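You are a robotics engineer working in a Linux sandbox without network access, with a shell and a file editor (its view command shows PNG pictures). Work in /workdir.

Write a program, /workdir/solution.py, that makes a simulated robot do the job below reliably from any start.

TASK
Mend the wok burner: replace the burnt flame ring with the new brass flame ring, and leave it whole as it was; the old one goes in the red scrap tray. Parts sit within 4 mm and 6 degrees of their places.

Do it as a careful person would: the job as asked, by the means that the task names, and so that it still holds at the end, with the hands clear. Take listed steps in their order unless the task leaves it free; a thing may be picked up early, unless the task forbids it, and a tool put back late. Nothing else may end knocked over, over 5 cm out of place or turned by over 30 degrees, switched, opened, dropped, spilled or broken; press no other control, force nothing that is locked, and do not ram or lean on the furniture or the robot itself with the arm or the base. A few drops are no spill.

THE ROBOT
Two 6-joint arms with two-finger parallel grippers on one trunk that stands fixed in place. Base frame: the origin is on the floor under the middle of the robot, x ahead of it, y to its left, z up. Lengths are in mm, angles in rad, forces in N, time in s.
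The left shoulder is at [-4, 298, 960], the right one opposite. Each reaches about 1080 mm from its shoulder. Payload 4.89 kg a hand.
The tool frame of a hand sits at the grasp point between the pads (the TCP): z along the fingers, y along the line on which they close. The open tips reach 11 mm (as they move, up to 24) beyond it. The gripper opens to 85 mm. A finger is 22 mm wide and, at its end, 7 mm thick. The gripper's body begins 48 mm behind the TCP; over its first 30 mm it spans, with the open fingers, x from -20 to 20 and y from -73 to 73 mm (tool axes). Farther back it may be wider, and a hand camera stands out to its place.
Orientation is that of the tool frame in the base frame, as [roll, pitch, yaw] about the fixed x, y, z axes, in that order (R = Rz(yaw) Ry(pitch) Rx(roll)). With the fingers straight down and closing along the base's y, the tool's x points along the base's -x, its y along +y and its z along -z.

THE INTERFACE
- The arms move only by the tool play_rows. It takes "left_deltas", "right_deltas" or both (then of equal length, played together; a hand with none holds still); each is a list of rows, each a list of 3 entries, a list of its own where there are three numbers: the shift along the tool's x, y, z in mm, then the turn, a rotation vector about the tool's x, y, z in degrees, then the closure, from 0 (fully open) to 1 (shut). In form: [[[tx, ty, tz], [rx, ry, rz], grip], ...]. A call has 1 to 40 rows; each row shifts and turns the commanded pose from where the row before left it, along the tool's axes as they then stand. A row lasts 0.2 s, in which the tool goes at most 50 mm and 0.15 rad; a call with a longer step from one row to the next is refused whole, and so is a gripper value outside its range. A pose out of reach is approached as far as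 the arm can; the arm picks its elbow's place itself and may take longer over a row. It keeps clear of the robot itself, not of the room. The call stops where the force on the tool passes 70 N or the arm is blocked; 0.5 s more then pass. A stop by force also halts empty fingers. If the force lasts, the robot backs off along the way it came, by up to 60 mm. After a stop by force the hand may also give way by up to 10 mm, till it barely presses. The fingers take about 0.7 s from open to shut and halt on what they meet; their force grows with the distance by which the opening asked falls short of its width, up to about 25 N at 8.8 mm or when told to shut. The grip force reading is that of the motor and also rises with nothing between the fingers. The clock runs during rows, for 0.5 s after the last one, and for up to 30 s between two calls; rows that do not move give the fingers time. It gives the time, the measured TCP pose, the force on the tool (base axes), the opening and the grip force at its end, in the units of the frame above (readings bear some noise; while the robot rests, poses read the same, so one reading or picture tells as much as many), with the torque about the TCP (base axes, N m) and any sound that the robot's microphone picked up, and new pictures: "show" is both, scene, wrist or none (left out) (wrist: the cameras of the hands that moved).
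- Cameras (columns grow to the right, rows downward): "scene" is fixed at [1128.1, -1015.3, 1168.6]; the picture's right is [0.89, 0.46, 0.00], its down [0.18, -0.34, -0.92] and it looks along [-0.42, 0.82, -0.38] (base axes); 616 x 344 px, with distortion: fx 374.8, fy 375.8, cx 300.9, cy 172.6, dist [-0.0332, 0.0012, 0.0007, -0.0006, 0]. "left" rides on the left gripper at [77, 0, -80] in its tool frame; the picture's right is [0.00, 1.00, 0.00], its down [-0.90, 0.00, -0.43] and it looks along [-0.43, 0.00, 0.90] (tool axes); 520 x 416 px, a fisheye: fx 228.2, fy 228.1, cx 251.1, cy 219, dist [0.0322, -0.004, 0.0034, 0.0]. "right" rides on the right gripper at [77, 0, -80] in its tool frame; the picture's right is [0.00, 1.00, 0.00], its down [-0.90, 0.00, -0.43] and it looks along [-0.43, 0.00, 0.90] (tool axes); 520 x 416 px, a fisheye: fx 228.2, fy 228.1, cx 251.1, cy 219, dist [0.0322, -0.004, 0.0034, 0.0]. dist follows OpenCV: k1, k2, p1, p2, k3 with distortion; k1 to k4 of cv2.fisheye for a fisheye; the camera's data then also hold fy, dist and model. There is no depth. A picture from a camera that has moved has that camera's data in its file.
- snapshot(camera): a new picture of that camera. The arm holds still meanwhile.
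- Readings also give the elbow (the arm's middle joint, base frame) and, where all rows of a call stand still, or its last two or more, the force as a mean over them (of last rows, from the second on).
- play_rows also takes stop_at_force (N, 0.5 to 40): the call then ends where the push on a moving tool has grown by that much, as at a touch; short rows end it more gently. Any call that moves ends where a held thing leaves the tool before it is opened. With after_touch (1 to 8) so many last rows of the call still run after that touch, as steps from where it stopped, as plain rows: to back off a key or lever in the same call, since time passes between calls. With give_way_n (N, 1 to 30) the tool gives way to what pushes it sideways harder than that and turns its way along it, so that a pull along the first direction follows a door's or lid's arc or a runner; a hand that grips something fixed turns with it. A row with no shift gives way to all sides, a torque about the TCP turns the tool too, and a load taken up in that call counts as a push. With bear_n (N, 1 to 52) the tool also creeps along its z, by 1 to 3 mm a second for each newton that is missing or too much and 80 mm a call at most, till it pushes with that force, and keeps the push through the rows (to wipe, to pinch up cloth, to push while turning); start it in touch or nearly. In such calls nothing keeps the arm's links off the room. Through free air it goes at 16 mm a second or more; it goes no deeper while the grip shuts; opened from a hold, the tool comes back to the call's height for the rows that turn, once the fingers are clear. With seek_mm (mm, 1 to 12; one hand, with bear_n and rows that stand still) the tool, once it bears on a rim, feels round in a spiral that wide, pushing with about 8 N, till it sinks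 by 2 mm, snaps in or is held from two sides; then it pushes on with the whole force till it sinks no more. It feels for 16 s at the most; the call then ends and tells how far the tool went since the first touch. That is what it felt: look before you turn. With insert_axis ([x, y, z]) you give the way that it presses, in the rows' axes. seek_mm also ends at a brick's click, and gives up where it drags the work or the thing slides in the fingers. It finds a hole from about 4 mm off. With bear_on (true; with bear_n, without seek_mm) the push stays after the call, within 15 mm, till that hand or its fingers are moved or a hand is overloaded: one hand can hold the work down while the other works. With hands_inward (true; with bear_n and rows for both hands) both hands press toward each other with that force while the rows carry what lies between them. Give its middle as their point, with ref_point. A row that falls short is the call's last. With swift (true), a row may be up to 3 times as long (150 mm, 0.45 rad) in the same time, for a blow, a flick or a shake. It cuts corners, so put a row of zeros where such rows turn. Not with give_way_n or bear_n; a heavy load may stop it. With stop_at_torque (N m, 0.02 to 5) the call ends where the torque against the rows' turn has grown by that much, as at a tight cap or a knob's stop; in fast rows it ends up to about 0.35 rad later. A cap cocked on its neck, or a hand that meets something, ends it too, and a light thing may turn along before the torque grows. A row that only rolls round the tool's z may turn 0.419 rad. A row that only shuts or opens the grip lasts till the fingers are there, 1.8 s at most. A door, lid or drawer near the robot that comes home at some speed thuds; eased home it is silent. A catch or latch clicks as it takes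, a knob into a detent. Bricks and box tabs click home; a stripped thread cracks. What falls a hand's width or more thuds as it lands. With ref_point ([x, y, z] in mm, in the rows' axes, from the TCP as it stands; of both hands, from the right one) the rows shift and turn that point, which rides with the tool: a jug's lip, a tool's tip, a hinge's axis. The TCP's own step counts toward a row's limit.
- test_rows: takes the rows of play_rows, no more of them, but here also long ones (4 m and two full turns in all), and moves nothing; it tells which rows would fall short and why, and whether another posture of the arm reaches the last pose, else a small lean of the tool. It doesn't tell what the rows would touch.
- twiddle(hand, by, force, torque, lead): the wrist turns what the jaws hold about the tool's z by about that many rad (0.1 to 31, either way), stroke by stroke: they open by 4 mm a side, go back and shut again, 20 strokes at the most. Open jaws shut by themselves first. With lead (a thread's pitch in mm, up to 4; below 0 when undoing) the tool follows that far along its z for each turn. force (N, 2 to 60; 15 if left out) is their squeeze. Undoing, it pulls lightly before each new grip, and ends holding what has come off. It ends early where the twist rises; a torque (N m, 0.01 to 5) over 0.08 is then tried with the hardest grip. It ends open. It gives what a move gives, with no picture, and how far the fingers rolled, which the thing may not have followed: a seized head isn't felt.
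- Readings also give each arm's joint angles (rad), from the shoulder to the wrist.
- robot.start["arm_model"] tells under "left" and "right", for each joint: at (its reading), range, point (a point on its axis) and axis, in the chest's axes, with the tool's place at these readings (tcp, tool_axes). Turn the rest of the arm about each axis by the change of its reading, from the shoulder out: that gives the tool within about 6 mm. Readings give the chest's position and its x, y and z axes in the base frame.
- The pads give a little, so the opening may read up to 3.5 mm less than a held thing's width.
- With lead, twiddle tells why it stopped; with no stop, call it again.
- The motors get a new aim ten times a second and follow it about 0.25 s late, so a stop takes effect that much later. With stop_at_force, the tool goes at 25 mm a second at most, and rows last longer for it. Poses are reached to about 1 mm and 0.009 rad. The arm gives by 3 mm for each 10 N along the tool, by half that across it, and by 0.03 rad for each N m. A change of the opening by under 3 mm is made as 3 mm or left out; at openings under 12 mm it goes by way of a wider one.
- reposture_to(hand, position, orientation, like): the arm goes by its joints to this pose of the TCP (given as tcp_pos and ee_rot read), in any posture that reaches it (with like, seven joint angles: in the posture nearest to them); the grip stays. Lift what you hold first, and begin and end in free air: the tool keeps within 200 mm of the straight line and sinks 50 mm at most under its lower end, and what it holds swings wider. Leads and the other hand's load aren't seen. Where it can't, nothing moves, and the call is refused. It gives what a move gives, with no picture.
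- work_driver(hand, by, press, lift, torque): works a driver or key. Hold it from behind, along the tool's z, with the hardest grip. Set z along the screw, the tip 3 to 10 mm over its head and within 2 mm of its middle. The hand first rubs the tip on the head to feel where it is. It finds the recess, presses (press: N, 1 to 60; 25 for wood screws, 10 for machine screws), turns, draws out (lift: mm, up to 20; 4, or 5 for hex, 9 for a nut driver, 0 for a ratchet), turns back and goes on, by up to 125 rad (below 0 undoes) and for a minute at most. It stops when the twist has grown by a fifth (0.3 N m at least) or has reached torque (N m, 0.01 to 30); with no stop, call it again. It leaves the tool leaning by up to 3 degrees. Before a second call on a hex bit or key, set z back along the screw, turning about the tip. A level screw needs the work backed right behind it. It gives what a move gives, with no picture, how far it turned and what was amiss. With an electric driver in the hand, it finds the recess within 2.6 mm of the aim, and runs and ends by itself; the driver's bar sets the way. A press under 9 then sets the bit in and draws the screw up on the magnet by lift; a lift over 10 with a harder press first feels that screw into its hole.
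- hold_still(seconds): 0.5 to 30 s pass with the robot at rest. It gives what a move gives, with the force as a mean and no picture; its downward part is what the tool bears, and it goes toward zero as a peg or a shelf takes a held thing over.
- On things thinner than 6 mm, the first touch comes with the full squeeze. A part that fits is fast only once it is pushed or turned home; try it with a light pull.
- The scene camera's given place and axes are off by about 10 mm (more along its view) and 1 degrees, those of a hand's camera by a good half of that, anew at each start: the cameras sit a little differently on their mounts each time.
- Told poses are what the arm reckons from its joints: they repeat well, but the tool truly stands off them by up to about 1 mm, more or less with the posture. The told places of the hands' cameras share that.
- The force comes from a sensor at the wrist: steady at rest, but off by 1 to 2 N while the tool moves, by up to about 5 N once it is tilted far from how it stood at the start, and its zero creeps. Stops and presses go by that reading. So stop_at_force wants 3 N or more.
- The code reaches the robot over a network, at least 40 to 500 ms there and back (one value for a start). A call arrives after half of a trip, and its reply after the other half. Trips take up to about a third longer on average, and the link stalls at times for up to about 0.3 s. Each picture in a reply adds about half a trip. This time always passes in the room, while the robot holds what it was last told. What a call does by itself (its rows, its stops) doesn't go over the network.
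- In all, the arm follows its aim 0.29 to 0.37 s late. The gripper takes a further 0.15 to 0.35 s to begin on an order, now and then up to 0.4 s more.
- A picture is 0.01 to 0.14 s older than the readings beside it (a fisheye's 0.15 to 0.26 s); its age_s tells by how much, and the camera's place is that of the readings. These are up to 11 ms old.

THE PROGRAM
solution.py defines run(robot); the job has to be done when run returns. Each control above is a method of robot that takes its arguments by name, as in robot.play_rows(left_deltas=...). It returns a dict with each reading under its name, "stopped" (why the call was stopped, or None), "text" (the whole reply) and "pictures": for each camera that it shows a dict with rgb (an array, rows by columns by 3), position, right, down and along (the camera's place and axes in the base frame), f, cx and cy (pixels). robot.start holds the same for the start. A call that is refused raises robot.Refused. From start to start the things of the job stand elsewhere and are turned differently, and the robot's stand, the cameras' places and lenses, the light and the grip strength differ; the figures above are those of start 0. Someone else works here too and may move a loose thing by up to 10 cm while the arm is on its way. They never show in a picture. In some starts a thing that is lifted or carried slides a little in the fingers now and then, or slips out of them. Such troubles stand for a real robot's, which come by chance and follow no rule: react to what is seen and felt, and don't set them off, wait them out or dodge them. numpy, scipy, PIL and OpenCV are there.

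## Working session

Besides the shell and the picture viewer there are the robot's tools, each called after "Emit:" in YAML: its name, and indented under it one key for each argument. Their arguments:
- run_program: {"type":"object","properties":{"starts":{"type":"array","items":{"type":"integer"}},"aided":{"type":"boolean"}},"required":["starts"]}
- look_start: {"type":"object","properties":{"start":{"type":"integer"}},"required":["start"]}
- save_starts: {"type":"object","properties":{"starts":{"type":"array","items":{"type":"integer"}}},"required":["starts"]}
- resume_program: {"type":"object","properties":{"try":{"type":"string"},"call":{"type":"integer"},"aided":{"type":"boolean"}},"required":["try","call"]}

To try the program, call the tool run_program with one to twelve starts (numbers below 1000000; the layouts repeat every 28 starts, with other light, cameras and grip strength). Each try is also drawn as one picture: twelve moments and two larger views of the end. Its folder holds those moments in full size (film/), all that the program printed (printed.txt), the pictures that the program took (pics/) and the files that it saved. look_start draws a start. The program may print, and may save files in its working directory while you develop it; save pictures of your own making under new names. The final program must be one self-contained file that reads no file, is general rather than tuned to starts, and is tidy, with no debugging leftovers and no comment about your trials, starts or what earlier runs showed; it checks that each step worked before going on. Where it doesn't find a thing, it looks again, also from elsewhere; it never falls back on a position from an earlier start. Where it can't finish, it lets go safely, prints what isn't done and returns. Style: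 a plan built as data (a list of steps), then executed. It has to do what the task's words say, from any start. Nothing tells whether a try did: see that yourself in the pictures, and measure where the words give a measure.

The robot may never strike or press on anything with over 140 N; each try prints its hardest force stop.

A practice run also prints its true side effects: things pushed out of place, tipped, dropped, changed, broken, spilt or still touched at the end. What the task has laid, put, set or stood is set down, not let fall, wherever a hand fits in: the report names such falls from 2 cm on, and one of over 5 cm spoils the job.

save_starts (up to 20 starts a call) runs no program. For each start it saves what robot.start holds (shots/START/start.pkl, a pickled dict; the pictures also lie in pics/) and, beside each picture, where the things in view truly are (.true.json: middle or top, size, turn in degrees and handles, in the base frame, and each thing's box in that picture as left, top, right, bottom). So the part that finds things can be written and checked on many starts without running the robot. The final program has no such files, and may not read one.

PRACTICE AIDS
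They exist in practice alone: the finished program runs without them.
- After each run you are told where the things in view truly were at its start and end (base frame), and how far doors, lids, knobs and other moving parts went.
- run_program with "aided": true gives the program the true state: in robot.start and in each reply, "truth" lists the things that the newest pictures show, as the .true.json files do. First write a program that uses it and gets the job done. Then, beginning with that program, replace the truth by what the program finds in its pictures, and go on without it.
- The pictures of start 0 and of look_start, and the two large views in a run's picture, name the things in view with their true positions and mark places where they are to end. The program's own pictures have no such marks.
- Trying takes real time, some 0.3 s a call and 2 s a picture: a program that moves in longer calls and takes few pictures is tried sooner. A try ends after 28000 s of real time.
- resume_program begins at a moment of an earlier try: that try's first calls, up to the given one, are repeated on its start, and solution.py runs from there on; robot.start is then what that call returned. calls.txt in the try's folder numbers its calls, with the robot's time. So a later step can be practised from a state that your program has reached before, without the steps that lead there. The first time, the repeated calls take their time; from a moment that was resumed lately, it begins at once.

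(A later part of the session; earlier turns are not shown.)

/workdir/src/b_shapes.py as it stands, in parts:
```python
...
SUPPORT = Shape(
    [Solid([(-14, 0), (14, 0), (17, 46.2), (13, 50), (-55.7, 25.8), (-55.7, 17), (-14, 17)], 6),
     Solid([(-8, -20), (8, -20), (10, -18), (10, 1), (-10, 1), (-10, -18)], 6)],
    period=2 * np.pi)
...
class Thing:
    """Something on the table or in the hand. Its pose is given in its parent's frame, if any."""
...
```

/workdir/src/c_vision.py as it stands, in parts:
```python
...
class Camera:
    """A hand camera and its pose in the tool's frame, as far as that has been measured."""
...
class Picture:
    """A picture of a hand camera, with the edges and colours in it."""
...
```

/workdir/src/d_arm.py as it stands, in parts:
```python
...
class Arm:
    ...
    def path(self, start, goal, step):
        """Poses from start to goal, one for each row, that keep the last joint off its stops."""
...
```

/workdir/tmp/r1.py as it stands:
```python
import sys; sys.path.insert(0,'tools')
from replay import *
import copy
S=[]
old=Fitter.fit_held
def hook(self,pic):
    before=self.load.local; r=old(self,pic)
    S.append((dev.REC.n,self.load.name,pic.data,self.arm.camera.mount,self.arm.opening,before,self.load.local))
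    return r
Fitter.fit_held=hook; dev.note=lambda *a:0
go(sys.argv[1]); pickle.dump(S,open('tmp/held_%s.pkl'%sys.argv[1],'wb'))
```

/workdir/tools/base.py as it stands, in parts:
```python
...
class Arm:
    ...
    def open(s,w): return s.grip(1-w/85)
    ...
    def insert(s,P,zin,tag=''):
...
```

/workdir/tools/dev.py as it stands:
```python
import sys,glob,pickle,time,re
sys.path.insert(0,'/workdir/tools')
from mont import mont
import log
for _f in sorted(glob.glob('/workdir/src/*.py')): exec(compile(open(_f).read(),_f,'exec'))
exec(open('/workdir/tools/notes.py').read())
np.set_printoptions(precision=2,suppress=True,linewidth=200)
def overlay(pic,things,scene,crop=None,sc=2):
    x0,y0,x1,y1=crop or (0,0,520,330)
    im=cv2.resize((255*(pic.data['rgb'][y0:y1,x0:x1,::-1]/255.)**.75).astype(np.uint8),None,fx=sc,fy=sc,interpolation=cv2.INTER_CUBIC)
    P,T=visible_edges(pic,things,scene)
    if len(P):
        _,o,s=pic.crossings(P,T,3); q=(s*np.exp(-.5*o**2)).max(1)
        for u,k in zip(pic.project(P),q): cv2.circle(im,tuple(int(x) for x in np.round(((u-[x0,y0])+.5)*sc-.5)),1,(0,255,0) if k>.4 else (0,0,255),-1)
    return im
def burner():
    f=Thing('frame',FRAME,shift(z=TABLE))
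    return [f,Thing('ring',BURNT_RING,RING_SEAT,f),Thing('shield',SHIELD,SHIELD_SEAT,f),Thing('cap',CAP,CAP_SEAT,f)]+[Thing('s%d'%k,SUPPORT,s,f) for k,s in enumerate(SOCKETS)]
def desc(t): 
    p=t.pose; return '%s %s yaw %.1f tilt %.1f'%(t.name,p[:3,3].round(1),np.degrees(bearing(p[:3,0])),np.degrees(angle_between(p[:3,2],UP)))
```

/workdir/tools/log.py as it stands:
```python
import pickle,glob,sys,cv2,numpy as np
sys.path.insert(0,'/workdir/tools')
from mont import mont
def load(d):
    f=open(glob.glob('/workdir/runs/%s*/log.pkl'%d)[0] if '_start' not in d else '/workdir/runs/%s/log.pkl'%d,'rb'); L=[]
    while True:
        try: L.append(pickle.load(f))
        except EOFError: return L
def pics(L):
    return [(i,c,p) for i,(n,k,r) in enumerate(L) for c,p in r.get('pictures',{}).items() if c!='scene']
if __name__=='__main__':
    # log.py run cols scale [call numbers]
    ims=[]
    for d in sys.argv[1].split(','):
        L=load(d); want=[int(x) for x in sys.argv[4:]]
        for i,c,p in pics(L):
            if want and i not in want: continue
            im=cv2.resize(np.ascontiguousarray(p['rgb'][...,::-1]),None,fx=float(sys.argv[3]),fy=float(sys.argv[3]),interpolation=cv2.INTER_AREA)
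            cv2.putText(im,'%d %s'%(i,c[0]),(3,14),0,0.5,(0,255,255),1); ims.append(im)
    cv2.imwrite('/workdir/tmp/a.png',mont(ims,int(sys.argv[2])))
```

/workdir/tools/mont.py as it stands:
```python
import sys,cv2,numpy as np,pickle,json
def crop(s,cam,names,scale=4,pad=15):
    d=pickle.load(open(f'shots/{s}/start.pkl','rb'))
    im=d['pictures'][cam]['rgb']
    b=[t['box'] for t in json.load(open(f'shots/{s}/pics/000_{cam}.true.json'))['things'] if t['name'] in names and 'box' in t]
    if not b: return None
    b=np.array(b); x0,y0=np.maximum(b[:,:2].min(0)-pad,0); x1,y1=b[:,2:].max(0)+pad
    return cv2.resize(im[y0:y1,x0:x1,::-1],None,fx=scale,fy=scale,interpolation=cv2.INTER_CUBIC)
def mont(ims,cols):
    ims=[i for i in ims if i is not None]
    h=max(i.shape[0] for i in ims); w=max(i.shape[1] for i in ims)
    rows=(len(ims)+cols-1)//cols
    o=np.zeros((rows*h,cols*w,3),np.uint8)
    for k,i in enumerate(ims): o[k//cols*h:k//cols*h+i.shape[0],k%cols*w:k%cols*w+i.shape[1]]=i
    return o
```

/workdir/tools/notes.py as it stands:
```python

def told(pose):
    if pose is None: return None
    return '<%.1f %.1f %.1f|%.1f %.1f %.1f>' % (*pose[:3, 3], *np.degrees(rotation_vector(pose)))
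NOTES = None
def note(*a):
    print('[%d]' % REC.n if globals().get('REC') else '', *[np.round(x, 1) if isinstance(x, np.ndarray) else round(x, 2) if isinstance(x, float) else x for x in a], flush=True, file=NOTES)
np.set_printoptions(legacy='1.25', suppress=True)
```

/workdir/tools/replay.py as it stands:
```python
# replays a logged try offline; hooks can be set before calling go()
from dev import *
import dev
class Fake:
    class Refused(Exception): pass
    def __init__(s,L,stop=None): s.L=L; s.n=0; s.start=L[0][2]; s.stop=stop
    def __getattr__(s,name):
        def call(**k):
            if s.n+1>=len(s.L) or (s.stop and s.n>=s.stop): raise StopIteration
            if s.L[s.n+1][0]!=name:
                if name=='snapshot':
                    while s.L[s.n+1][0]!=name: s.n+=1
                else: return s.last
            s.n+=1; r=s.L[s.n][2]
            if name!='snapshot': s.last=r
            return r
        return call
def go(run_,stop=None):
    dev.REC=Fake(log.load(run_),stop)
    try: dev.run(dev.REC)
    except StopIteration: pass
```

```bash
cd /workdir && cat runs/016_start6/notes.txt | cut -c1-220; nproc; free -g
```

```text
[4] search burner frame [0.51, 0.5, 0.53, 0.28] <800.8 -340.1 732.2|-0.3 0.1 162.0>
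[9] mount <2.7 -2.8 2.1|-0.2 0.6 -0.0> ['<792.1 -334.6 740.0|-0.0 -0.0 163.1>']
[9] search slotted block [0.78, 0.49, 0.42, 0.19] <632.2 -133.8 739.3|0.0 -0.0 44.5>
[9] search brass flame ring [0.68, 0.29, 0.32, 0.37] <508.5 -227.2 738.8|0.0 0.0 0.0>
[9] search scrap tray [0.62, 0.47, 0.25, 0.34] <970.4 -530.0 740.0|-0.3 -0.0 166.9>
[9] mount <2.6 -3.0 2.5|-0.2 0.6 0.0> ['<792.0 -334.5 740.0|-0.0 -0.0 163.0>', '<631.2 -134.3 740.0|0.0 -0.0 44.9>', '<508.1 -227.8 739.9|0.0 -0.0 -0.0>', '<969.6 -529.9 740.0|-0.1 -0.0 167.0>']
[9] search table [0.23, 0.33, 0.5, 0.23] <882.1 -284.5 740.1|0.1 -0.3 135.2>
[9] search leaflet [0.63, 0.29, 0.36, 0.35] <1029.0 -185.6 741.1|-0.2 0.0 38.1>
[15] mount <3.5 -2.9 1.9|-0.2 0.5 -0.1> ['<791.8 -334.4 740.1|-0.0 -0.0 163.1>', '<630.8 -134.7 739.9|-0.0 -0.0 45.0>', '<508.2 -227.9 739.5|0.0 0.0 -0.0>', '<970.5 -530.2 740.3|-0.1 0.0 166.9>']
[15] == put the pan support 1 in the slotted block
[17] track burner frame 0.85 <-0.3 0.4 -0.1|0.0 -0.0 -0.0>
[17] take pan support 1 (3.141592653589793, 0.0) -2.39 0.71
[21] grip 11.9 [-0.3, 0.4, 0.2] <-0.1 -0.1 1.2|0.1 -0.0 0.4>
[26] held pan support 1 0.77 <0.1 0.1 -1.5|-0.1 0.1 -0.0>
[26] track slotted block 0.85 <0.1 0.1 0.7|0.0 -0.0 0.0>
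[27]    steer [-0.1  0.4  0. ]
[28] lower (0, 0) -0.1 F [ 0.  -0.1 -0.1] at [ 0.3 -0.3  0.3]
[31] track slotted block 0.86 <-0.1 0.2 -0.5|0.0 0.0 -0.0>
[31] sits pan support 1 0.83 <0.9 -0.4 0.6|-0.1 -0.6 0.1>
[31] == put the pan support 2 in the slotted block
[35] track burner frame 0.76 <0.4 -0.3 0.1|-0.1 0.0 0.1>
[35] take pan support 2 (3.141592653589793, 0.0) -0.3 0.69
[39] grip 11.9 [-0.1, 0.4, 0.0] <0.1 0.2 0.9|-0.1 -0.2 0.1>
[43] MISHAP something is in the way
[45] held pan support 2 0.47 <-0.0 -0.4 0.4|0.0 -3.0 -0.0>
[45] track slotted block 0.83 <0.4 0.1 -0.1|0.0 0.0 0.2>
[47] held pan support 2 0.52 <-0.6 -0.1 -0.6|-0.1 0.2 -0.0>
[47] track slotted block 0.79 <0.3 -0.2 -0.1|-0.0 -0.0 0.2>
[49] held pan support 2 0.47 <-0.1 -0.1 1.6|-0.1 -2.6 -0.0>
[49] track slotted block 0.75 <0.3 0.0 -0.0|-0.0 0.0 -0.1>
[50]    steer [ 1.1  1.  -0. ]
[51]    steer [ 0.4 -0.1  0. ]
[52] lower (0, 0) 14.6 F [  7.   -0.2 -30. ] at [-0.3  0.1 15. ]
[54]    steer [ 1.6 -1.  -0. ]
[55]    steer [ 0.7 -0.4 -0. ]
[57] lower (0, 1.0) 14.5 F [-0.4 -0.8  1.3] at [-0.3  1.4 14.9]
[59]    steer [ 1.8 -1.5 -0. ]
[60]    steer [0.5 0.  0. ]
[61] lower (0, -1.0) 14.5 F [-0.5  0.4  0.2] at [-0.6  0.5 14.9]
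[63]    steer [ 1.9 -1.3  0. ]
[64]    steer [ 0.5 -0.1  0. ]
[65] lower (2, 0) 15.6 F [-0.1 -0.1  0.6] at [ 1.6  0.4 16. ]
[67]    steer [ 1.6 -1.3 -0. ]
[68]    steer [ 0.4 -0.4  0. ]
[70] lower (-2, 0) 13.2 F [-0.8  0.1  0.8] at [-2.5 -0.  13.6]
[72]    steer [ 2.2 -1.1  0. ]
[73]    steer [-0.3 -0.5  0. ]
[74] lower (0, 2.0) 15.4 F [0.1 0.1 0.2] at [ 0.   2.2 15.8]
[76]    steer [ 1.9 -0.9 -0. ]
[77]    steer [-0.  -0.4 -0. ]
[78] lower (0, -2.0) 16.4 F [ 0.8  1.8 -0. ] at [ 0.6 -0.2 16.8]
[79] MISHAP the pan support 2 does not go home
[83] held pan support 2 0.38 <-1.9 -0.2 -1.9|0.1 -0.6 0.0>
[83] track slotted block 0.8 <1.1 0.8 0.2|0.0 0.0 0.5>
[84]    steer [0.  0.7 0. ]
[85]    steer [-0.2 -0.5  0. ]
[87] lower (0, 0) 18.6 F [-0.9 -0.4  0.6] at [ 0.3 -0.1 19. ]
[89]    steer [ 0.2  0.6 -0. ]
[90]    steer [-0.6 -0.3  0. ]
[92] lower (0, 1.0) 18.3 F [-0.6 -0.3  1.3] at [-0.2  1.1 18.7]
[94]    steer [0.2 0.2 0. ]
[95] lower (0, -1.0) 18.4 F [-0.6  0.2  0.3] at [ 0.1 -0.9 18.8]
[97]    steer [-0.7  0.   0. ]
[98]    steer [0.3 0.2 0. ]
[99] lower (2, 0) 19.5 F [-0.6 -0.1  0.3] at [ 1.8 -0.2 19.9]
[101]    steer [-1.  -0.1  0. ]
[102]    steer [-0.1  0.1  0. ]
[103] lower (-2, 0) 17.5 F [-0.6  0.1  0.5] at [-1.8  0.1 17.9]
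[105]    steer [-0.8 -0.7 -0. ]
[106]    steer [-0.2  0.5  0. ]
[107] lower (0, 2.0) 18.3 F [-0.7  0.   1.5] at [-0.3  1.3 18.7]
[109]    steer [-0.6 -0.   0. ]
[110]    steer [-0.6 -0.1  0. ]
[112] lower (0, -2.0) 18.9 F [-0.5 -0.1  0.9] at [ 0.6 -1.2 19.3]
[113] MISHAP the pan support 2 does not go home
[117] held pan support 2 0.33 <0.3 0.1 -0.5|-0.0 -0.4 -0.0>
[117] track slotted block 0.8 <0.5 0.1 -0.0|-0.0 -0.0 0.0>
[118]    steer [-0. -0. -0.]
[119] lower (0, 0) 19.4 F [-0.9 -0.1  0.8] at [-0.1  0.1 19.8]
[121]    steer [-0.2 -0.4  0. ]
[122] lower (0, 1.0) 19.6 F [-0.6 -0.1  0.9] at [ 0.5  1.  20. ]
[124]    steer [-0.5 -0.1  0. ]
[125] lower (0, -1.0) 19.6 F [-0.4  0.1  0.3] at [ 0.3 -1.4 20. ]
[127]    steer [-0.1  0.   0. ]
[128] lower (2, 0) 20.6 F [-0.1  0.1  0.8] at [ 2.6 -0.5 21. ]
[130]    steer [-0.8 -0.2  0. ]
[131]    steer [-0.  -0.2  0. ]
[132] lower (-2, 0) 18.3 F [-0.6  0.1  1.2] at [-1.9 -0.1 18.7]
[134]    steer [-0.7 -0.4  0. ]
[135]    steer [-0.7 -0.4  0. ]
[137] lower (0, 2.0) 19.1 F [-1.   0.2  0.4] at [-0.1  2.5 19.5]
[139]    steer [-1.2 -0.5  0. ]
[140]    steer [-0.3 -0.3 -0. ]
[141] lower (0, -2.0) 19.7 F [0.  0.1 1. ] at [ 0.4 -1.6 20.1]
[142] MISHAP the pan support 2 does not go home
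2
               total        used        free      shared  buff/cache   available
Mem:               3           0           3           0           0           3
Swap:              0           0           0
```

```bash
cd /workdir && ls runs/016_start6 runs/016_start6/film; python - <<'E'
import sys; sys.path.insert(0,'tools')
import log,cv2,numpy as np
L=log.load('016_start6')
ims=[]
for i,c,p in log.pics(L):
    if i in (26,45,47,49,83,117):
        im=cv2.resize((255*(p['rgb'][170:380,190:320,::-1]/255.)**.75).astype(np.uint8),None,fx=2.5,fy=2.5,interpolation=cv2.INTER_CUBIC)
        cv2.putText(im,str(i),(3,14),0,0.5,(0,255,255),1); ims.append(im)
cv2.imwrite('tmp/a.png',np.hstack(ims))
for i in range(38,46): print(i,L[i][0],{k:(len(v) if isinstance(v,list) else v) for k,v in L[i][1].items()},L[i][2].get('right_tcp_pos'),L[i][2].get('right_contact_force'),L[i][2].get('right_ft_torque'),L[i][2].get('right_width'),L[i][2].get('stopped'))
E
```

```text
runs/016_start6:
calls.txt
film
film.png
log.pkl
notes.txt
pics
printed.txt
solution.py

runs/016_start6/film:
00_0s.png
01_23s.png
02_45s.png
03_63s.png
04_92s.png
05_112s.png
06_140s.png
07_166s.png
08_196s.png
09_231s.png
10_274s.png
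11_313s.png
38 play_rows {'right_deltas': 2} [692.1, -303.8, 857.2] [0.0, 0.4, 0.2] [-0.07, 0.0, 0.02] 34.3 None
39 play_rows {'right_deltas': 1} [692.1, -303.8, 857.2] [-0.1, 0.4, 0.0] [-0.06, -0.01, 0.02] 11.9 None
40 play_rows {'right_deltas': 7, 'stop_at_force': 25.0} [692.1, -303.8, 887.2] [-0.1, 0.0, -2.3] [-0.01, 0.0, 0.0] 11.9 None
41 play_rows {'right_deltas': 20} [676.2, -179.7, 895.9] [-0.3, -0.2, -0.5] [0.02, -0.05, 0.01] 11.9 None
42 play_rows {'right_deltas': 13, 'stop_at_force': 6.0} [676.2, -180.0, 846.6] [-0.2, -0.4, 0.6] [0.02, 0.03, 0.01] 11.9 stopped in row 13 (right hand): the force on the tool changed by as much as was asked; the commanded pose now lies on the row's line, as far along as the tool got
43 play_rows {'right_deltas': 4} [676.0, -180.0, 896.7] [-0.4, 0.5, -0.8] [-0.08, -0.06, -0.01] 11.9 None
44 play_rows {'right_deltas': 7} [675.7, -180.7, 845.3] [-5.9, -3.2, 18.2] [-0.19, 0.23, 0.03] 11.9 None
45 snapshot {'camera': 'right'} None None None None None
```

View /workdir/tmp/a.png

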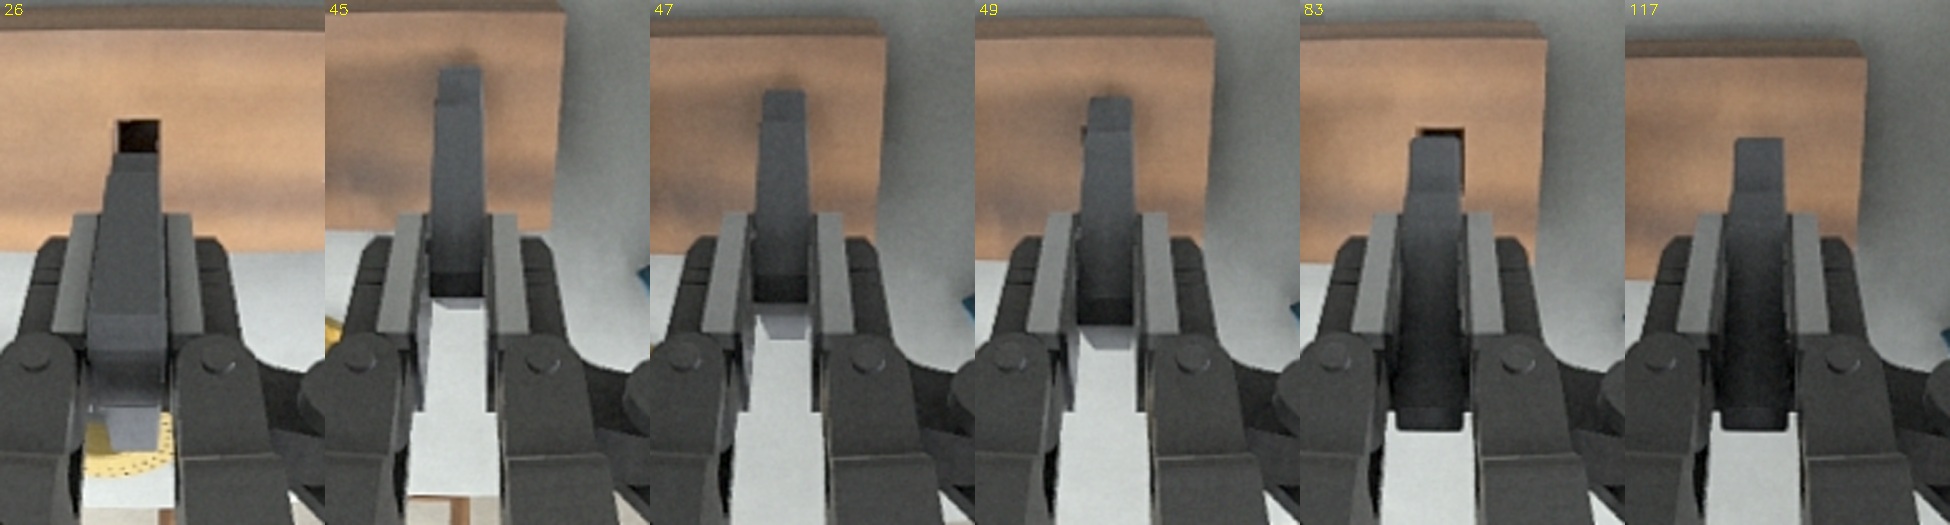

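```bash
cd /workdir && grep -A32 "support 1 back" runs/016_start10/notes.txt | grep -v steer | cut -c1-150;  grep -A40 "support 3 in the" runs/016_start15/notes.txt | grep -v steer | cut -c1-150; grep -h "held pan" runs/016*/notes.txt runs/014*/notes.txt | awk '{print $6,$7,$8,$9,$10}' | tr '\n' ';'
```

```text
[212] == put the pan support 1 back in its socket
[216] track slotted block 0.9 <-0.2 -0.2 0.2|-0.0 -0.0 -0.0>
[216] take pan support 1 (3.141592653589793, -0.15000000000000002) -2.34 0.8
[220] grip 12.0 [-0.9, 0.2, -0.3] <-0.8 -0.4 -0.1|-0.2 -0.2 -0.1>
[225] held pan support 1 0.56 <1.7 0.6 0.5|-0.1 3.8 0.0>
[225] track burner frame 0.88 <0.0 -0.1 -0.0|0.1 -0.0 -0.2>
[227] lower (0, 0) 19.6 F [-0.2  0.4  0.3] at [ 0.  -0.5 19.8]
[231] lower (0, 1.0) 19.5 F [0.4 0.7 2.8] at [-0.1  1.2 19.7]
[234] lower (0, -1.0) 19.4 F [ 0.5  0.4 -0.1] at [ 0.5 -1.3 19.6]
[237] lower (2, 0) 16.2 F [ 2.  -0.4 -0. ] at [ 2.7 -0.4 16.4]
[240] lower (-2, 0) 19.8 F [-0.3  0.5  2.4] at [-2.1  0.  20. ]
[243] lower (0, 2.0) 19.8 F [-1.2  0.1  0.6] at [-0.1  1.6 20. ]
[247] lower (0, -2.0) 19.0 F [0.9 0.3 0.6] at [ 1.  -1.8 19.2]
[248] MISHAP the pan support 1 does not go home
[248] MISHAP the pan support 1 cannot get to its place as it is held
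[248] MISHAP the pan support 1 cannot get to its place as it is held
[248] MISHAP the pan support 1 cannot get to its place as it is held
[51] == put the pan support 3 in the slotted block
[55] track burner frame 0.7 <-0.5 0.4 -0.7|0.0 -0.1 -0.3>
[55] take pan support 3 (3.141592653589793, -0.44999999999999996) 2.81 0.68
[59] grip 11.8 [0.0, 1.0, -0.8] <0.4 -0.0 -1.3|-0.2 -0.4 -0.0>
[64] held pan support 3 0.6 <2.1 -0.3 -0.7|0.0 3.6 -0.1>
[64] track slotted block 0.81 <-0.1 -0.1 -0.1|-0.1 0.0 -0.1>
[66] lower (0, 0) 21.7 F [ 0.5 -0.4  2.2] at [-0.1 -0.3 21.4]
[70] lower (0, 1.0) 22.0 F [0.1 0.1 0.2] at [ 0.3  1.1 21.7]
[73] lower (0, -1.0) 21.8 F [0.1 0.2 0.6] at [ 0.3 -1.1 21.5]
[78] lower (2, 0) 18.5 F [-0.1 -0.2  0.2] at [ 2.8 -0.6 18.2]
[81] lower (-2, 0) 21.9 F [-0.  -0.1  0.4] at [-2.2 -0.2 21.6]
[85] lower (0, 2.0) 21.9 F [0.  0.5 0.6] at [ 0.5  2.2 21.6]
[90] lower (0, -2.0) 21.2 F [-0.3 -0.3  0.6] at [ 1.  -1.7 20.9]
[91] MISHAP the pan support 3 does not go home
[95] held pan support 3 0.66 <2.4 -0.0 -1.8|0.0 4.0 -0.2>
[95] track slotted block 0.91 <0.0 -0.0 0.1|-0.0 0.0 0.2>
[97] lower (0, 0) 24.3 F [0.1 0.2 0.2] at [ 0.1 -0.1 24. ]
[100] lower (0, 1.0) 24.0 F [ 0.3  0.4 -2.2] at [ 0.1  1.4 23.7]
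[104] lower (0, -1.0) 23.8 F [ 0.6 -0.8 -2.5] at [-0.2 -0.9 23.5]
[108] lower (2, 0) 23.7 F [0.3 0.1 0. ] at [ 2.4 -0.1 23.4]
[111] lower (-2, 0) 24.0 F [-0.2 -0.1  0.1] at [-1.7  0.2 23.7]
[114] lower (0, 2.0) 23.9 F [ 0.4 -0.3 -0.2] at [ 0.5  2.3 23.6]
0.59 <0.8 0.6 1.4|-0.0 7.7;0.69 <-1.5 0.0 -0.9|0.0 -4.9;0.69 <-0.6 0.1 -0.5|-0.0 -0.2;0.73 <-0.1 0.0 0.1|0.1 0.2;0.62 <0.0 -0.3 -0.3|-0.0 -0.4;0.61 <-1.2 0.1 0.1|0.1 0.6;0.56 <1.7 0.6 0.5|-0.1 3.8;0.75 <-0.6 -0.1 0.4|0.1 -0.1;0.77 <-0.0 -0.2 -0.1|0.0 0.1;0.76 <-0.4 -0.2 -0.1|0.1 1.7;0.61 <-1.0 -0.2 0.1|-0.1 -0.5;0.69 <-1.0 0.2 -0.3|0.3 -0.3;0.67 <-1.7 0.0 1.4|-0.0 0.3;0.78 <-0.4 0.3 -0.1|0.0 0.0;0.69 <1.2 0.2 -2.0|0.2 -0.1;0.6 <2.1 -0.3 -0.7|0.0 3.6;0.66 <2.4 -0.0 -1.8|0.0 4.0;0.75 <0.9 0.1 -0.4|0.2 0.0;0.72 <-0.2 0.1 -0.4|-0.1 0.2;0.69 <0.2 0.1 -0.1|-0.0 0.4;0.78 <-0.3 0.1 -0.2|-0.0 -0.1;0.74 <-0.2 0.0 0.2|-0.1 -0.3;0.56 <-0.6 0.1 0.2|-0.1 -0.9;0.6 <-0.7 -0.1 -1.2|0.0 -0.1;0.64 <-0.1 0.3 0.3|0.0 -0.5;0.65 <0.0 -0.1 -1.5|-0.1 0.2;0.64 <-0.5 -0.4 1.2|0.2 3.6;0.63 <-0.6 -0.4 -0.4|0.3 0.5;0.68 <-0.7 -0.3 0.0|0.2 -0.2;0.67 <-0.6 -0.2 -0.1|0.4 2.9;0.59 <0.1 -0.3 -1.0|0.4 -0.4;0.64 <0.1 -0.2 -1.2|0.3 -0.4;0.77 <0.1 0.1 -1.5|-0.1 0.1;0.47 <-0.0 -0.4 0.4|0.0 -3.0;0.52 <-0.6 -0.1 -0.6|-0.1 0.2;0.47 <-0.1 -0.1 1.6|-0.1 -2.6;0.38 <-1.9 -0.2 -1.9|0.1 -0.6;0.33 <0.3 0.1 -0.5|-0.0 -0.4;0.7 <-0.3 0.2 0.3|-0.1 1.6;0.6 <0.7 -0.0 -1.1|0.2 -0.1;0.78 <-0.5 0.0 -0.4|0.1 -0.4;0.65 <-0.1 0.3 -0.6|0.1 -0.4;0.63 <-1.0 -0.0 0.2|-0.1 -0.2;0.67 <0.4 0.3 -0.0|-0.0 -0.5;0.7 <0.2 -0.6 -0.5|0.0 0.3;0.7 <-0.8 0.1 0.0|0.1 -0.1;0.68 <-0.9 0.1 0.4|0.1 -0.3;0.7 <-0.3 0.4 -0.9|0.1 -0.7;0.54 <-0.3 0.2 0.4|0.2 -0.6;0.52 <-0.2 0.4 1.0|0.1 -0.1;0.62 <-0.7 0.4 0.6|-0.1 0.1;0.73 <-0.7 0.2 1.2|0.0 0.6;0.67 <-0.1 -0.3 -1.1|0.0 -0.7;0.65 <-0.8 0.3 0.1|-0.1 -0.5;0.56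 <1.0 -0.2 -1.8|-0.1 -1.0;0.58 <0.5 -0.1 -1.5|-0.3 -0.9;grep: runs/014*/notes.txt: No such file or directory
```

```bash
cd /workdir && ls shots | head -30; python - <<'E'
import json,glob
f=sorted(glob.glob('shots/0/pics/*scene*.true.json'))[0]
for t in (lambda j: j if isinstance(j,list) else j.get('things',j))(json.load(open(f))): print(t)
E
```

```text
0
1
10
11
12
13
14
15
16
17
18
19
2
20
21
22
23
24
25
26
27
3
4
5
6
7
8
9
{'name': 'wok burner frame', 'centre': [836.0, -240.0, 782.0], 'size': [231.0, 274.0, 85.0], 'yaw': -60.0, 'tilt': 0, 'foot_top_z': [740.0, 825.0], 'box': [286, 164, 400, 236]}
{'name': 'wind shield', 'centre': [844.0, -236.0, 821.0], 'size': [154.0, 154.0, 30.0], 'yaw': -60.0, 'tilt': 0, 'foot_top_z': [806.0, 836.0], 'box': [314, 163, 381, 201]}
{'name': 'brass flame ring', 'centre': [568.0, -92.0, 751.0], 'size': [102.0, 102.0, 22.0], 'yaw': 34.0, 'tilt': 0, 'foot_top_z': [740.0, 762.0], 'box': [261, 161, 295, 179]}
{'name': 'burner cap', 'centre': [844.0, -236.0, 826.0], 'size': [52.0, 52.0, 26.0], 'yaw': -60.0, 'tilt': 0, 'foot_top_z': [813.0, 839.0], 'box': [336, 170, 358, 185]}
{'name': 'pan support', 'centre': [917.0, -194.0, 840.0], 'size': [73.0, 12.0, 70.0], 'yaw': 30.0, 'tilt': 0, 'foot_top_z': [805.0, 875.0], 'box': [367, 158, 400, 179]}
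{'name': 'pan support', 'centre': [771.0, -193.0, 840.0], 'size': [73.0, 12.0, 70.0], 'yaw': 150.0, 'tilt': 0, 'foot_top_z': [805.0, 875.0], 'box': [316, 145, 337, 167]}
{'name': 'pan support', 'centre': [843.0, -321.0, 840.0], 'size': [73.0, 12.0, 70.0], 'yaw': -90.0, 'tilt': 0, 'foot_top_z': [805.0, 875.0], 'box': [324, 175, 342, 198]}
{'name': 'burnt flame ring', 'centre': [844.0, -236.0, 811.0], 'size': [102.0, 102.0, 22.0], 'yaw': -60.0, 'tilt': 0, 'foot_top_z': [800.0, 822.0], 'box': [335, 174, 366, 187]}
{'name': 'red scrap tray', 'top': [1030.0, -440.0, 744.0], 'size': [140.0, 160.0], 'yaw': -41.0}
{'name': 'slotted block', 'centre': [700.0, 7.0, 753.0], 'size': [190.0, 75.0, 27.0], 'yaw': -45.0, 'tilt': 0, 'foot_top_z': [740.0, 767.0], 'box': [309, 150, 345, 165]}
```

```bash
cd /workdir && for r in 016_start15 016_start10 016_start6; do python tmp/r1.py $r 2>&1 | tail -1; done; cat > tmp/r5.py <<'E'
import sys; sys.path.insert(0,'tools')
from dev import *
ims=[]
for r,ns in (('016_start15',(64,95)),('016_start10',(26,225))):
  for n,name,d,m,w,b,a in pickle.load(open('tmp/held_%s.pkl'%r,'rb')):
    if n not in ns: continue
    p=Picture(d,Camera(m),w)
    for pose in (b,a):
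        t=Thing(name,SUPPORT,p.tool@pose)
        im=overlay(p,[t],[t],crop=(222,185,282,385),sc=4); cv2.putText(im,str(n),(3,14),0,0.5,(0,255,255),1); ims.append(im)
cv2.imwrite('tmp/a.png',np.hstack(ims))
E
python tmp/r5.py
```

```text
dev.Failure: no luck
dev.Failure: no luck
dev.Failure: no luckTraceback (most recent call last):
  File "/workdir/tmp/r5.py", line 5, in <module>
    for n,name,d,m,w,b,a in pickle.load(open('tmp/held_%s.pkl'%r,'rb')):
                                        ~~~~^^^^^^^^^^^^^^^^^^^^^^^^^^
FileNotFoundError: [Errno 2] No such file or directory: 'tmp/held_016_start15.pkl'
```

View /workdir/tmp/a.png

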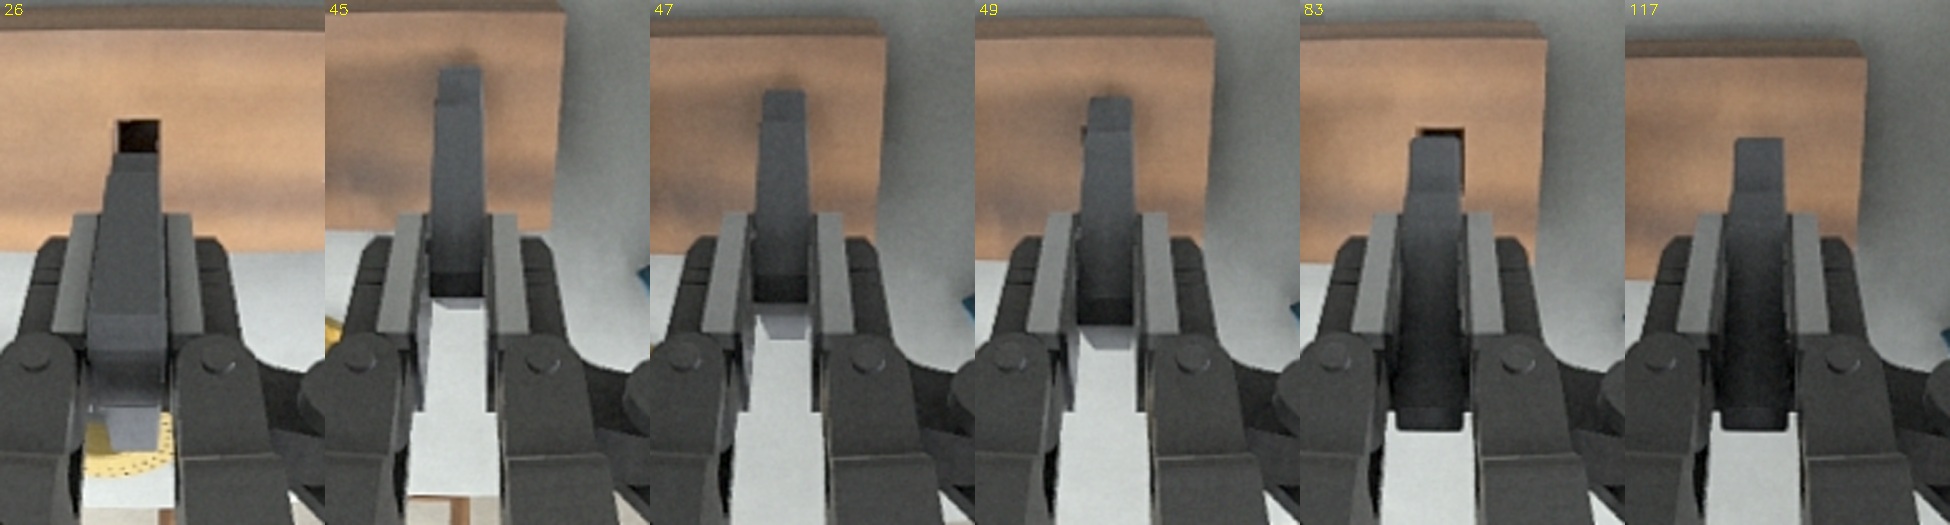

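```bash
cd /workdir && sed -i 's/except StopIteration: pass/except (StopIteration, dev.Failure): pass/' tools/replay.py && for r in 016_start15 016_start10 016_start6; do python tmp/r1.py $r 2>&1 | tail -1; done; python tmp/r5.py
```

```text
(no output)
```

View /workdir/tmp/a.png

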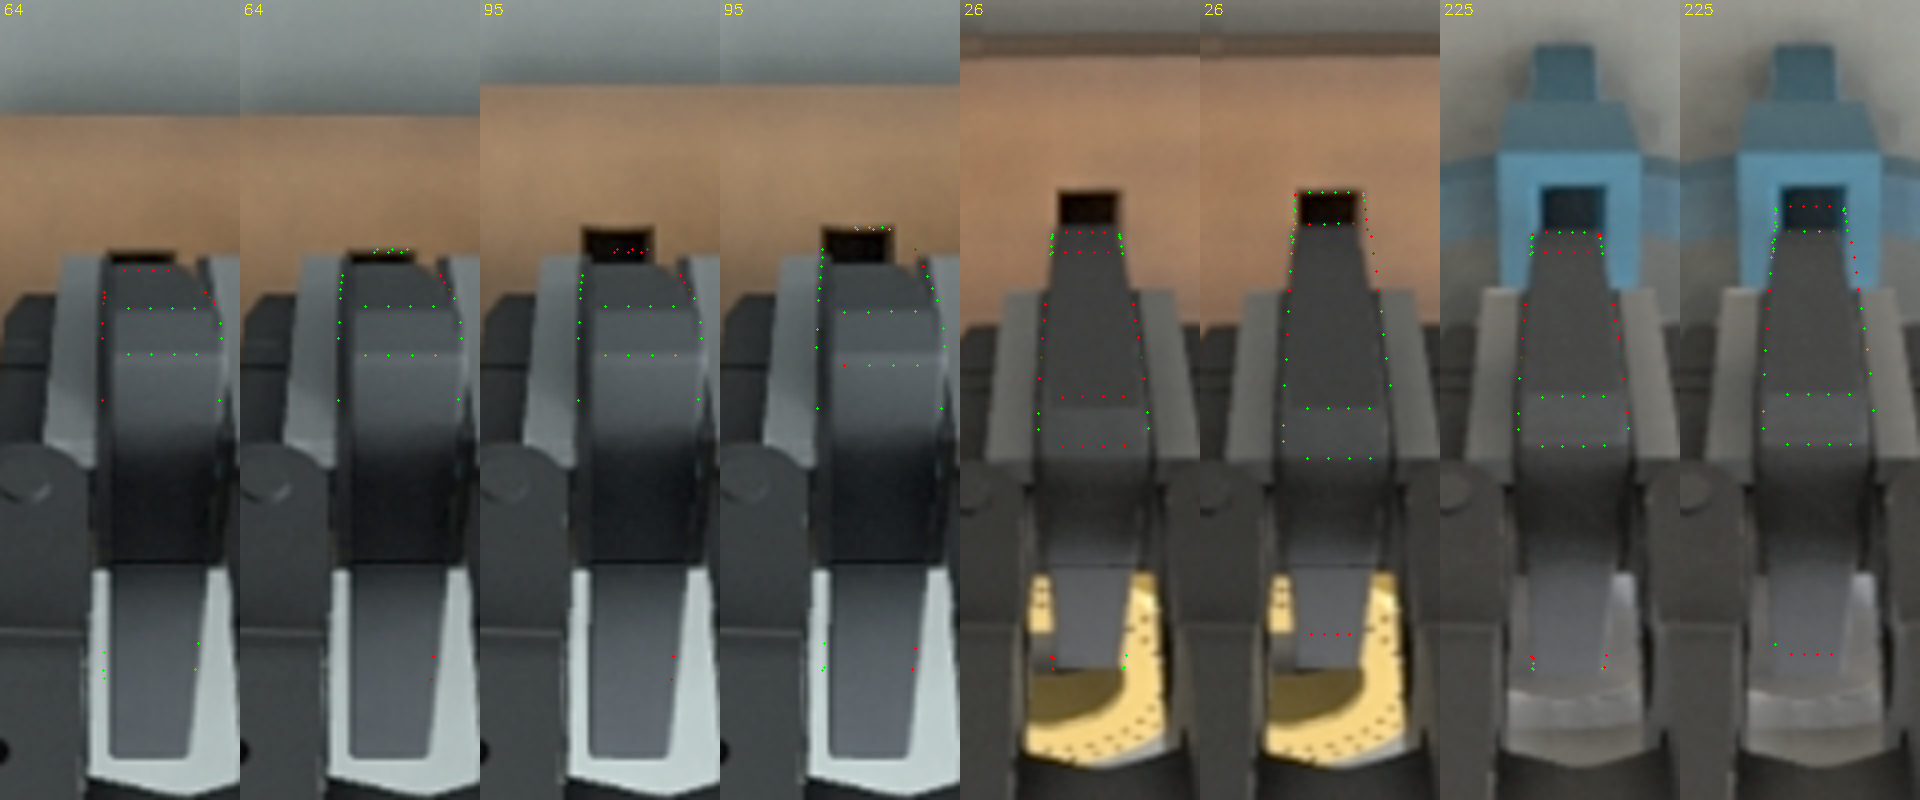

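```bash
cd /workdir && for p in "burner cap" "wind shield" "burnt flame ring" "brass flame ring"; do echo "$p:"; grep -H "held $p" runs/016*/notes.txt | sed -E 's/runs.016_start([0-9]+).notes.txt:\[[0-9]+\] held [a-z ]+/\1:/' | tr '\n' ' '; echo; done; grep -h "take" runs/016*/notes.txt | sed -E 's/\[[0-9]+\] take //; s/ [0-9] \(/ (/; s/\).*//; s/(\.[0-9]{2})[0-9]+/\1/g' | sort | uniq -c; grep -h "sits" runs/016*/notes.txt | sed -E 's/\[[0-9]+\] sits //; s/support [0-9]/support/; s/ <.*//' | sort | awk '{k=$1$2; v[k]=v[k]" "$NF} END{for(k in v)print k,v[k]}'
```

```text
burner cap:
10:0.77 <-0.5 0.1 -0.4|-0.0 -0.4 -0.0> 10:0.56 <0.7 0.0 0.5|-0.7 -0.1 0.0> 12:0.71 <-0.1 -0.1 -0.6|-0.6 -0.3 0.0> 12:0.64 <-0.1 -0.0 0.5|-1.2 0.5 0.0> 3:0.82 <1.3 0.0 -0.0|-0.6 -0.3 -0.0> 3:0.57 <-0.8 0.2 1.1|0.3 0.7 -0.0> 4:0.73 <-0.9 0.1 0.1|-0.3 -0.2 -0.0> 5:0.83 <0.8 -0.2 2.2|-0.0 -0.3 -0.0> 5:0.6 <-0.7 -0.1 0.3|-0.2 0.2 0.0> 7:0.83 <0.7 0.1 -0.0|-0.1 -0.4 0.0> 7:0.59 <1.1 0.2 -0.4|-0.5 -0.8 0.0> 8:0.81 <-0.4 0.3 0.6|0.3 -0.5 -0.0> 8:0.66 <-0.7 0.3 0.0|1.1 0.3 -0.0> 9:0.82 <0.6 0.3 -0.4|0.2 -0.6 0.0> 9:0.55 <-0.3 0.2 1.2|-0.4 1.0 -0.0> 
wind shield:
10:0.77 <0.6 -0.1 -0.7|-0.3 -0.2 0.0> 10:0.8 <1.2 0.3 0.4|0.3 0.7 -0.1> 12:0.77 <1.6 0.0 0.7|0.3 -0.1 -0.1> 12:0.71 <0.8 -0.3 0.1|-0.3 0.1 0.1> 3:0.77 <0.4 -0.2 0.2|-0.4 0.5 0.0> 3:0.75 <1.2 0.2 -0.8|0.3 -0.3 -0.1> 4:0.78 <0.5 0.4 0.1|0.3 0.1 -0.0> 5:0.77 <1.3 -0.1 0.2|0.2 -0.1 -0.1> 5:0.73 <1.6 -0.1 0.2|0.2 -0.2 -0.1> 7:0.76 <0.0 0.1 -0.5|0.2 -0.5 -0.0> 7:0.74 <0.1 0.2 -0.7|0.4 -0.8 -0.0> 8:0.72 <1.2 0.3 0.8|0.2 0.1 -0.1> 8:0.68 <1.3 0.2 0.2|0.3 0.4 -0.1> 9:0.82 <0.1 0.5 -0.3|0.6 -0.2 -0.0> 9:0.69 <-0.6 -0.1 1.1|-0.6 -0.1 -0.0> 
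burnt flame ring:
10:0.74 <-0.3 0.0 -0.3|-0.7 -0.2 0.0> 12:0.71 <-0.4 -0.2 0.9|-0.5 -0.4 0.0> 3:0.69 <0.4 -0.8 0.2|-0.1 -0.2 0.0> 4:0.44 <3.7 2.4 -3.2|1.9 -1.9 -0.2> 4:0.62 <0.7 0.1 3.9|0.1 -1.6 0.0> 5:0.72 <0.3 -0.4 -0.1|-0.7 -0.3 -0.0> 7:0.77 <0.1 0.3 0.2|0.3 0.1 0.0> 8:0.63 <-0.0 -0.2 0.0|-0.3 0.1 0.0> 9:0.77 <-0.1 -0.1 -1.1|-0.3 0.3 0.0> 
brass flame ring:
10:0.73 <0.6 0.2 4.5|0.2 -1.4 -0.0> 10:0.72 <-0.1 0.0 0.3|-0.1 -0.0 0.0> 12:0.69 <0.1 -0.3 0.9|-1.1 -0.3 -0.0> 3:0.73 <-0.3 0.1 0.0|0.5 -0.5 -0.0> 5:0.69 <0.6 -0.3 0.4|-0.6 -0.6 -0.0> 7:0.66 <0.1 0.2 -0.1|-0.5 -0.5 -0.0> 8:0.64 <-0.3 0.2 -0.2|-0.5 0.6 0.0> 9:0.72 <-0.0 0.2 0.1|-0.5 -0.6 0.0> 
      1 brass flame ring (-1, 0
      6 brass flame ring (1, 0
     15 burner cap (0,
      1 burnt flame ring (-1, 0
      1 burnt flame ring (-1, 0.6
      4 burnt flame ring (1, 0
      1 burnt flame ring (1, 0.15
      1 burnt flame ring (1, 0.6
      2 pan support (0, 0.0
      2 pan support (3.14, -0.15
      1 pan support (3.14, -0.44
     45 pan support (3.14, 0.0
      4 wind shield (-1, 0
     11 wind shield (1, 0
burntflame  0.67 0.68 0.74 0.76 0.78 0.79 0.8
brassflame  0.74 0.75 0.76 0.76 0.77 0.78 0.78
windshield  0.67 0.69 0.69 0.76 0.76 0.77 0.78 0.79 0.8 0.8 0.81 0.82 0.82 0.83 0.83
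pansupport  0.54 0.57 0.58 0.6 0.64 0.64 0.65 0.65 0.67 0.67 0.68 0.69 0.69 0.7 0.7 0.72 0.72 0.72 0.73 0.75 0.76 0.76 0.77 0.78 0.78 0.78 0.78 0.79 0.79 0.79 0.8 0.8 0.8 0.8 0.8 0.82 0.83 0.84 0.84 0.84 0.85 0.85 0.86 0.86 0.87 0.88 0.89
burnercap  0.54 0.64 0.65 0.69 0.72 0.74 0.75 0.77 0.81 0.82 0.82 0.82 0.84 0.84 0.85
```

```bash
cd /workdir && grep -H "search burner" runs/016*/notes.txt | sed -E 's/runs.016_start//; s/.notes.txt//; s/search burner frame//'; grep -H -E "search (table|leaflet)" runs/016*/notes.txt | sed -E 's/runs.016_start//; s/.notes.txt//; s/search //' | cut -c1-60 | paste - -; cat tmp/v1.py | head -40; ls runs
```

```text
10:[4]  [0.46, 0.46, 0.43, 0.28] <857.3 -226.7 734.8|-0.1 -0.1 31.5>
11:[4]  [0.39, 0.38, 0.36, 0.22] <800.8 264.5 743.4|-0.0 0.1 82.6>
11:[8]  [0.34, 0.34, 0.32, 0.19] <801.5 263.6 743.6|-0.1 -0.2 -157.9>
11:[12]  [0.33, 0.33, 0.31, 0.16] <801.6 263.5 743.1|-0.1 0.0 -157.5>
12:[4]  [0.49, 0.46, 0.5, 0.25] <770.9 -354.9 738.1|0.2 0.1 154.1>
15:[4]  [0.53, 0.53, 0.47, 0.23] <773.9 367.2 732.8|-0.1 0.1 101.5>
2:[4]  [0.43, 0.45, 0.39, 0.33] <861.0 -223.1 734.6|0.0 0.0 175.3>
2:[8]  [0.41, 0.39, 0.43, 0.28] <871.4 -233.4 736.0|-0.4 -0.1 174.9>
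2:[12]  [0.42, 0.39, 0.44, 0.28] <867.4 -226.5 729.2|-0.4 -0.0 176.3>
3:[4]  [0.49, 0.51, 0.44, 0.26] <802.2 255.5 738.6|-0.0 -0.2 102.6>
4:[4]  [0.48, 0.49, 0.43, 0.21] <814.7 330.4 732.1|0.0 0.0 102.3>
5:[4]  [0.52, 0.53, 0.46, 0.29] <755.3 -353.0 747.7|0.1 0.4 175.6>
6:[4]  [0.51, 0.5, 0.53, 0.28] <800.8 -340.1 732.2|-0.3 0.1 162.0>
7:[4]  [0.52, 0.48, 0.53, 0.29] <774.7 -353.5 743.9|0.0 -0.0 156.0>
8:[4]  [0.55, 0.56, 0.51, 0.31] <764.2 -329.6 744.0|0.1 -0.1 169.2>
9:[4]  [0.49, 0.49, 0.45, 0.27] <788.1 -338.2 740.6|0.0 -0.2 161.1>
10:[9] table [0.39, 0.47, 0.36, 0.29] <787.1 20.9 739.8|0.1 	10:[9] leaflet [0.74, 0.52, 0.49, 0.26] <1122.7 -36.4 740.3|
12:[9] table [0.28, 0.31, 0.45, 0.22] <881.4 -285.8 740.2|0.	12:[9] leaflet [0.63, 0.41, 0.4, 0.39] <975.5 -173.3 742.4|-
15:[9] table [0.37, 0.4, 0.53, 0.28] <774.0 469.1 738.7|0.3 	15:[9] leaflet [0.7, 0.33, 0.31, 0.4] <841.9 687.3 741.0|-0.
3:[9] table [0.44, 0.38, 0.62, 0.28] <812.2 421.3 739.0|-0.2	3:[9] leaflet [0.69, 0.47, 0.45, 0.39] <786.5 590.0 742.3|-0
4:[9] table [0.38, 0.29, 0.57, 0.26] <822.1 470.3 738.8|0.1 	4:[9] leaflet [0.64, 0.39, 0.22, 0.51] <918.9 617.0 740.6|-0
5:[9] table [0.27, 0.42, 0.32, 0.28] <724.9 -131.0 739.3|0.1	5:[13] table [0.27, 0.45, 0.28, 0.29] <724.8 -130.6 739.2|0.
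5:[13] leaflet [0.75, 0.4, 0.16, 0.59] <1056.4 -215.6 741.2|	6:[9] table [0.23, 0.33, 0.5, 0.23] <882.1 -284.5 740.1|0.1 
6:[9] leaflet [0.63, 0.29, 0.36, 0.35] <1029.0 -185.6 741.1|	7:[9] table [0.3, 0.4, 0.62, 0.32] <878.7 -284.8 738.8|0.2 -
7:[9] leaflet [0.67, 0.41, 0.3, 0.32] <979.8 -150.2 740.5|-0	8:[9] table [0.28, 0.3, 0.54, 0.26] <880.7 -288.4 739.9|0.5 
8:[9] leaflet [0.46, 0.67, 0.42, 0.46] <1107.5 -220.6 740.7|	9:[9] table [0.24, 0.5, 0.31, 0.21] <882.7 -289.3 739.5|0.6 
9:[9] leaflet [0.63, 0.45, 0.36, 0.4] <1039.4 -179.4 740.1|-	
import sys; sys.path.insert(0,'tools')
from dev import *
run=sys.argv[1]
L=log.load(run); cams=dict(left=Camera(),right=Camera())
P=[(i,c,Picture(p,cams[c],85)) for i,c,p in log.pics(L)]
side=P[-1][1]
T={t['name']:t for n,k,r in L for t in r.get('truth',[])}
B=burner(); scene=list(B)
def search(th,pics,centre,half,cell,count=4,spread=(5,5,2,.004,.004,.05)):
    t=time.time()
    ev=Evidence(pics,centre,half,cell); c=ev.candidates(th,scene,[shift(z=TABLE)],count); t1=time.time(); out=[]
    for p in c:
        th.put(p,None); fit(pics,scene,[(th,p,spread)]); a=agreement(pics,[x for x in scene if x.rides_on(th)],scene); out.append((a,th.pose)); print('   ',p[:2,3],round(np.degrees(bearing(p[:3,0]))),desc(th),round(a,2))
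    th.put(max(out,key=lambda x:x[0])[1],None); print(desc(th),'t %.1f %.1f'%(t1-t,time.time()-t1))
search(B[0],[p for i,c,p in P if i==0],(750,0),700,6)
print(T['wind shield']['centre'],T['wind shield']['yaw']+90)
near=[p for i,c,p in P[-4:]]
t=time.time()
for k in range(2):
    B[0].put(shift(*B[0].pose[:2,3],TABLE)@turn(z=bearing(B[0].pose[:3,0])),None)
    fit(near,scene,[(B[0],B[0].pose,(6,6,.3,.001,.001,.03))],cams[side]); print(desc(B[0]),agreement(near,B,scene),time.time()-t); d=inverse(MOUNT)@cams[side].mount; print(d[:3,3],rotation_vector(d)*1000)
use=[p for i,c,p in P if i==0]+near
for n,sh,half,cell in (('slotted block',BLOCK,550,5),('brass flame ring',BRASS_RING,550,5),('red scrap tray',TRAY,550,5),('leaflet',LEAFLET,600,6),('table',TABLE_TOP,900,8)):
    th=Thing(n,sh,shift(z=TABLE)); scene.append(th); search(th,use,B[0].pose[:2,3],half,cell,3,(5,5,.5,.002,.002,5/sh.radius))
    if n in T: print('TRUE',T[n].get('centre',T[n].get('top')),T[n]['yaw'])
own=[p for i,c,p in P if c==side and i in (0,2,6)]+near
for k in range(2):
    R=[x for x in scene if x.parent is None and x.name!='table']
    for x in R: x.put(shift(*x.pose[:2,3],TABLE)@turn(z=bearing(x.pose[:3,0])),None)
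    fit(own,scene,[(x,x.pose,(3,3,.3,.001,.001,.02)) for x in R if x.name!='leaflet'],cams[side]); print([desc(x) for x in R],time.time()-t); d=inverse(MOUNT)@cams[side].mount; print(d[:3,3],rotation_vector(d)*1000)

002_start1
004_start0
005_start0
006_start0
007_start0
008_start0
009_start0
010_start0
011_start0
012_start0
013_start1
013_start11
013_start2
013_start3
013_start5
013_start9
014_start0
014_start1
015_start0
016_start10
016_start11
016_start12
016_start15
016_start2
016_start3
016_start4
016_start5
016_start6
016_start7
016_start8
016_start9
```

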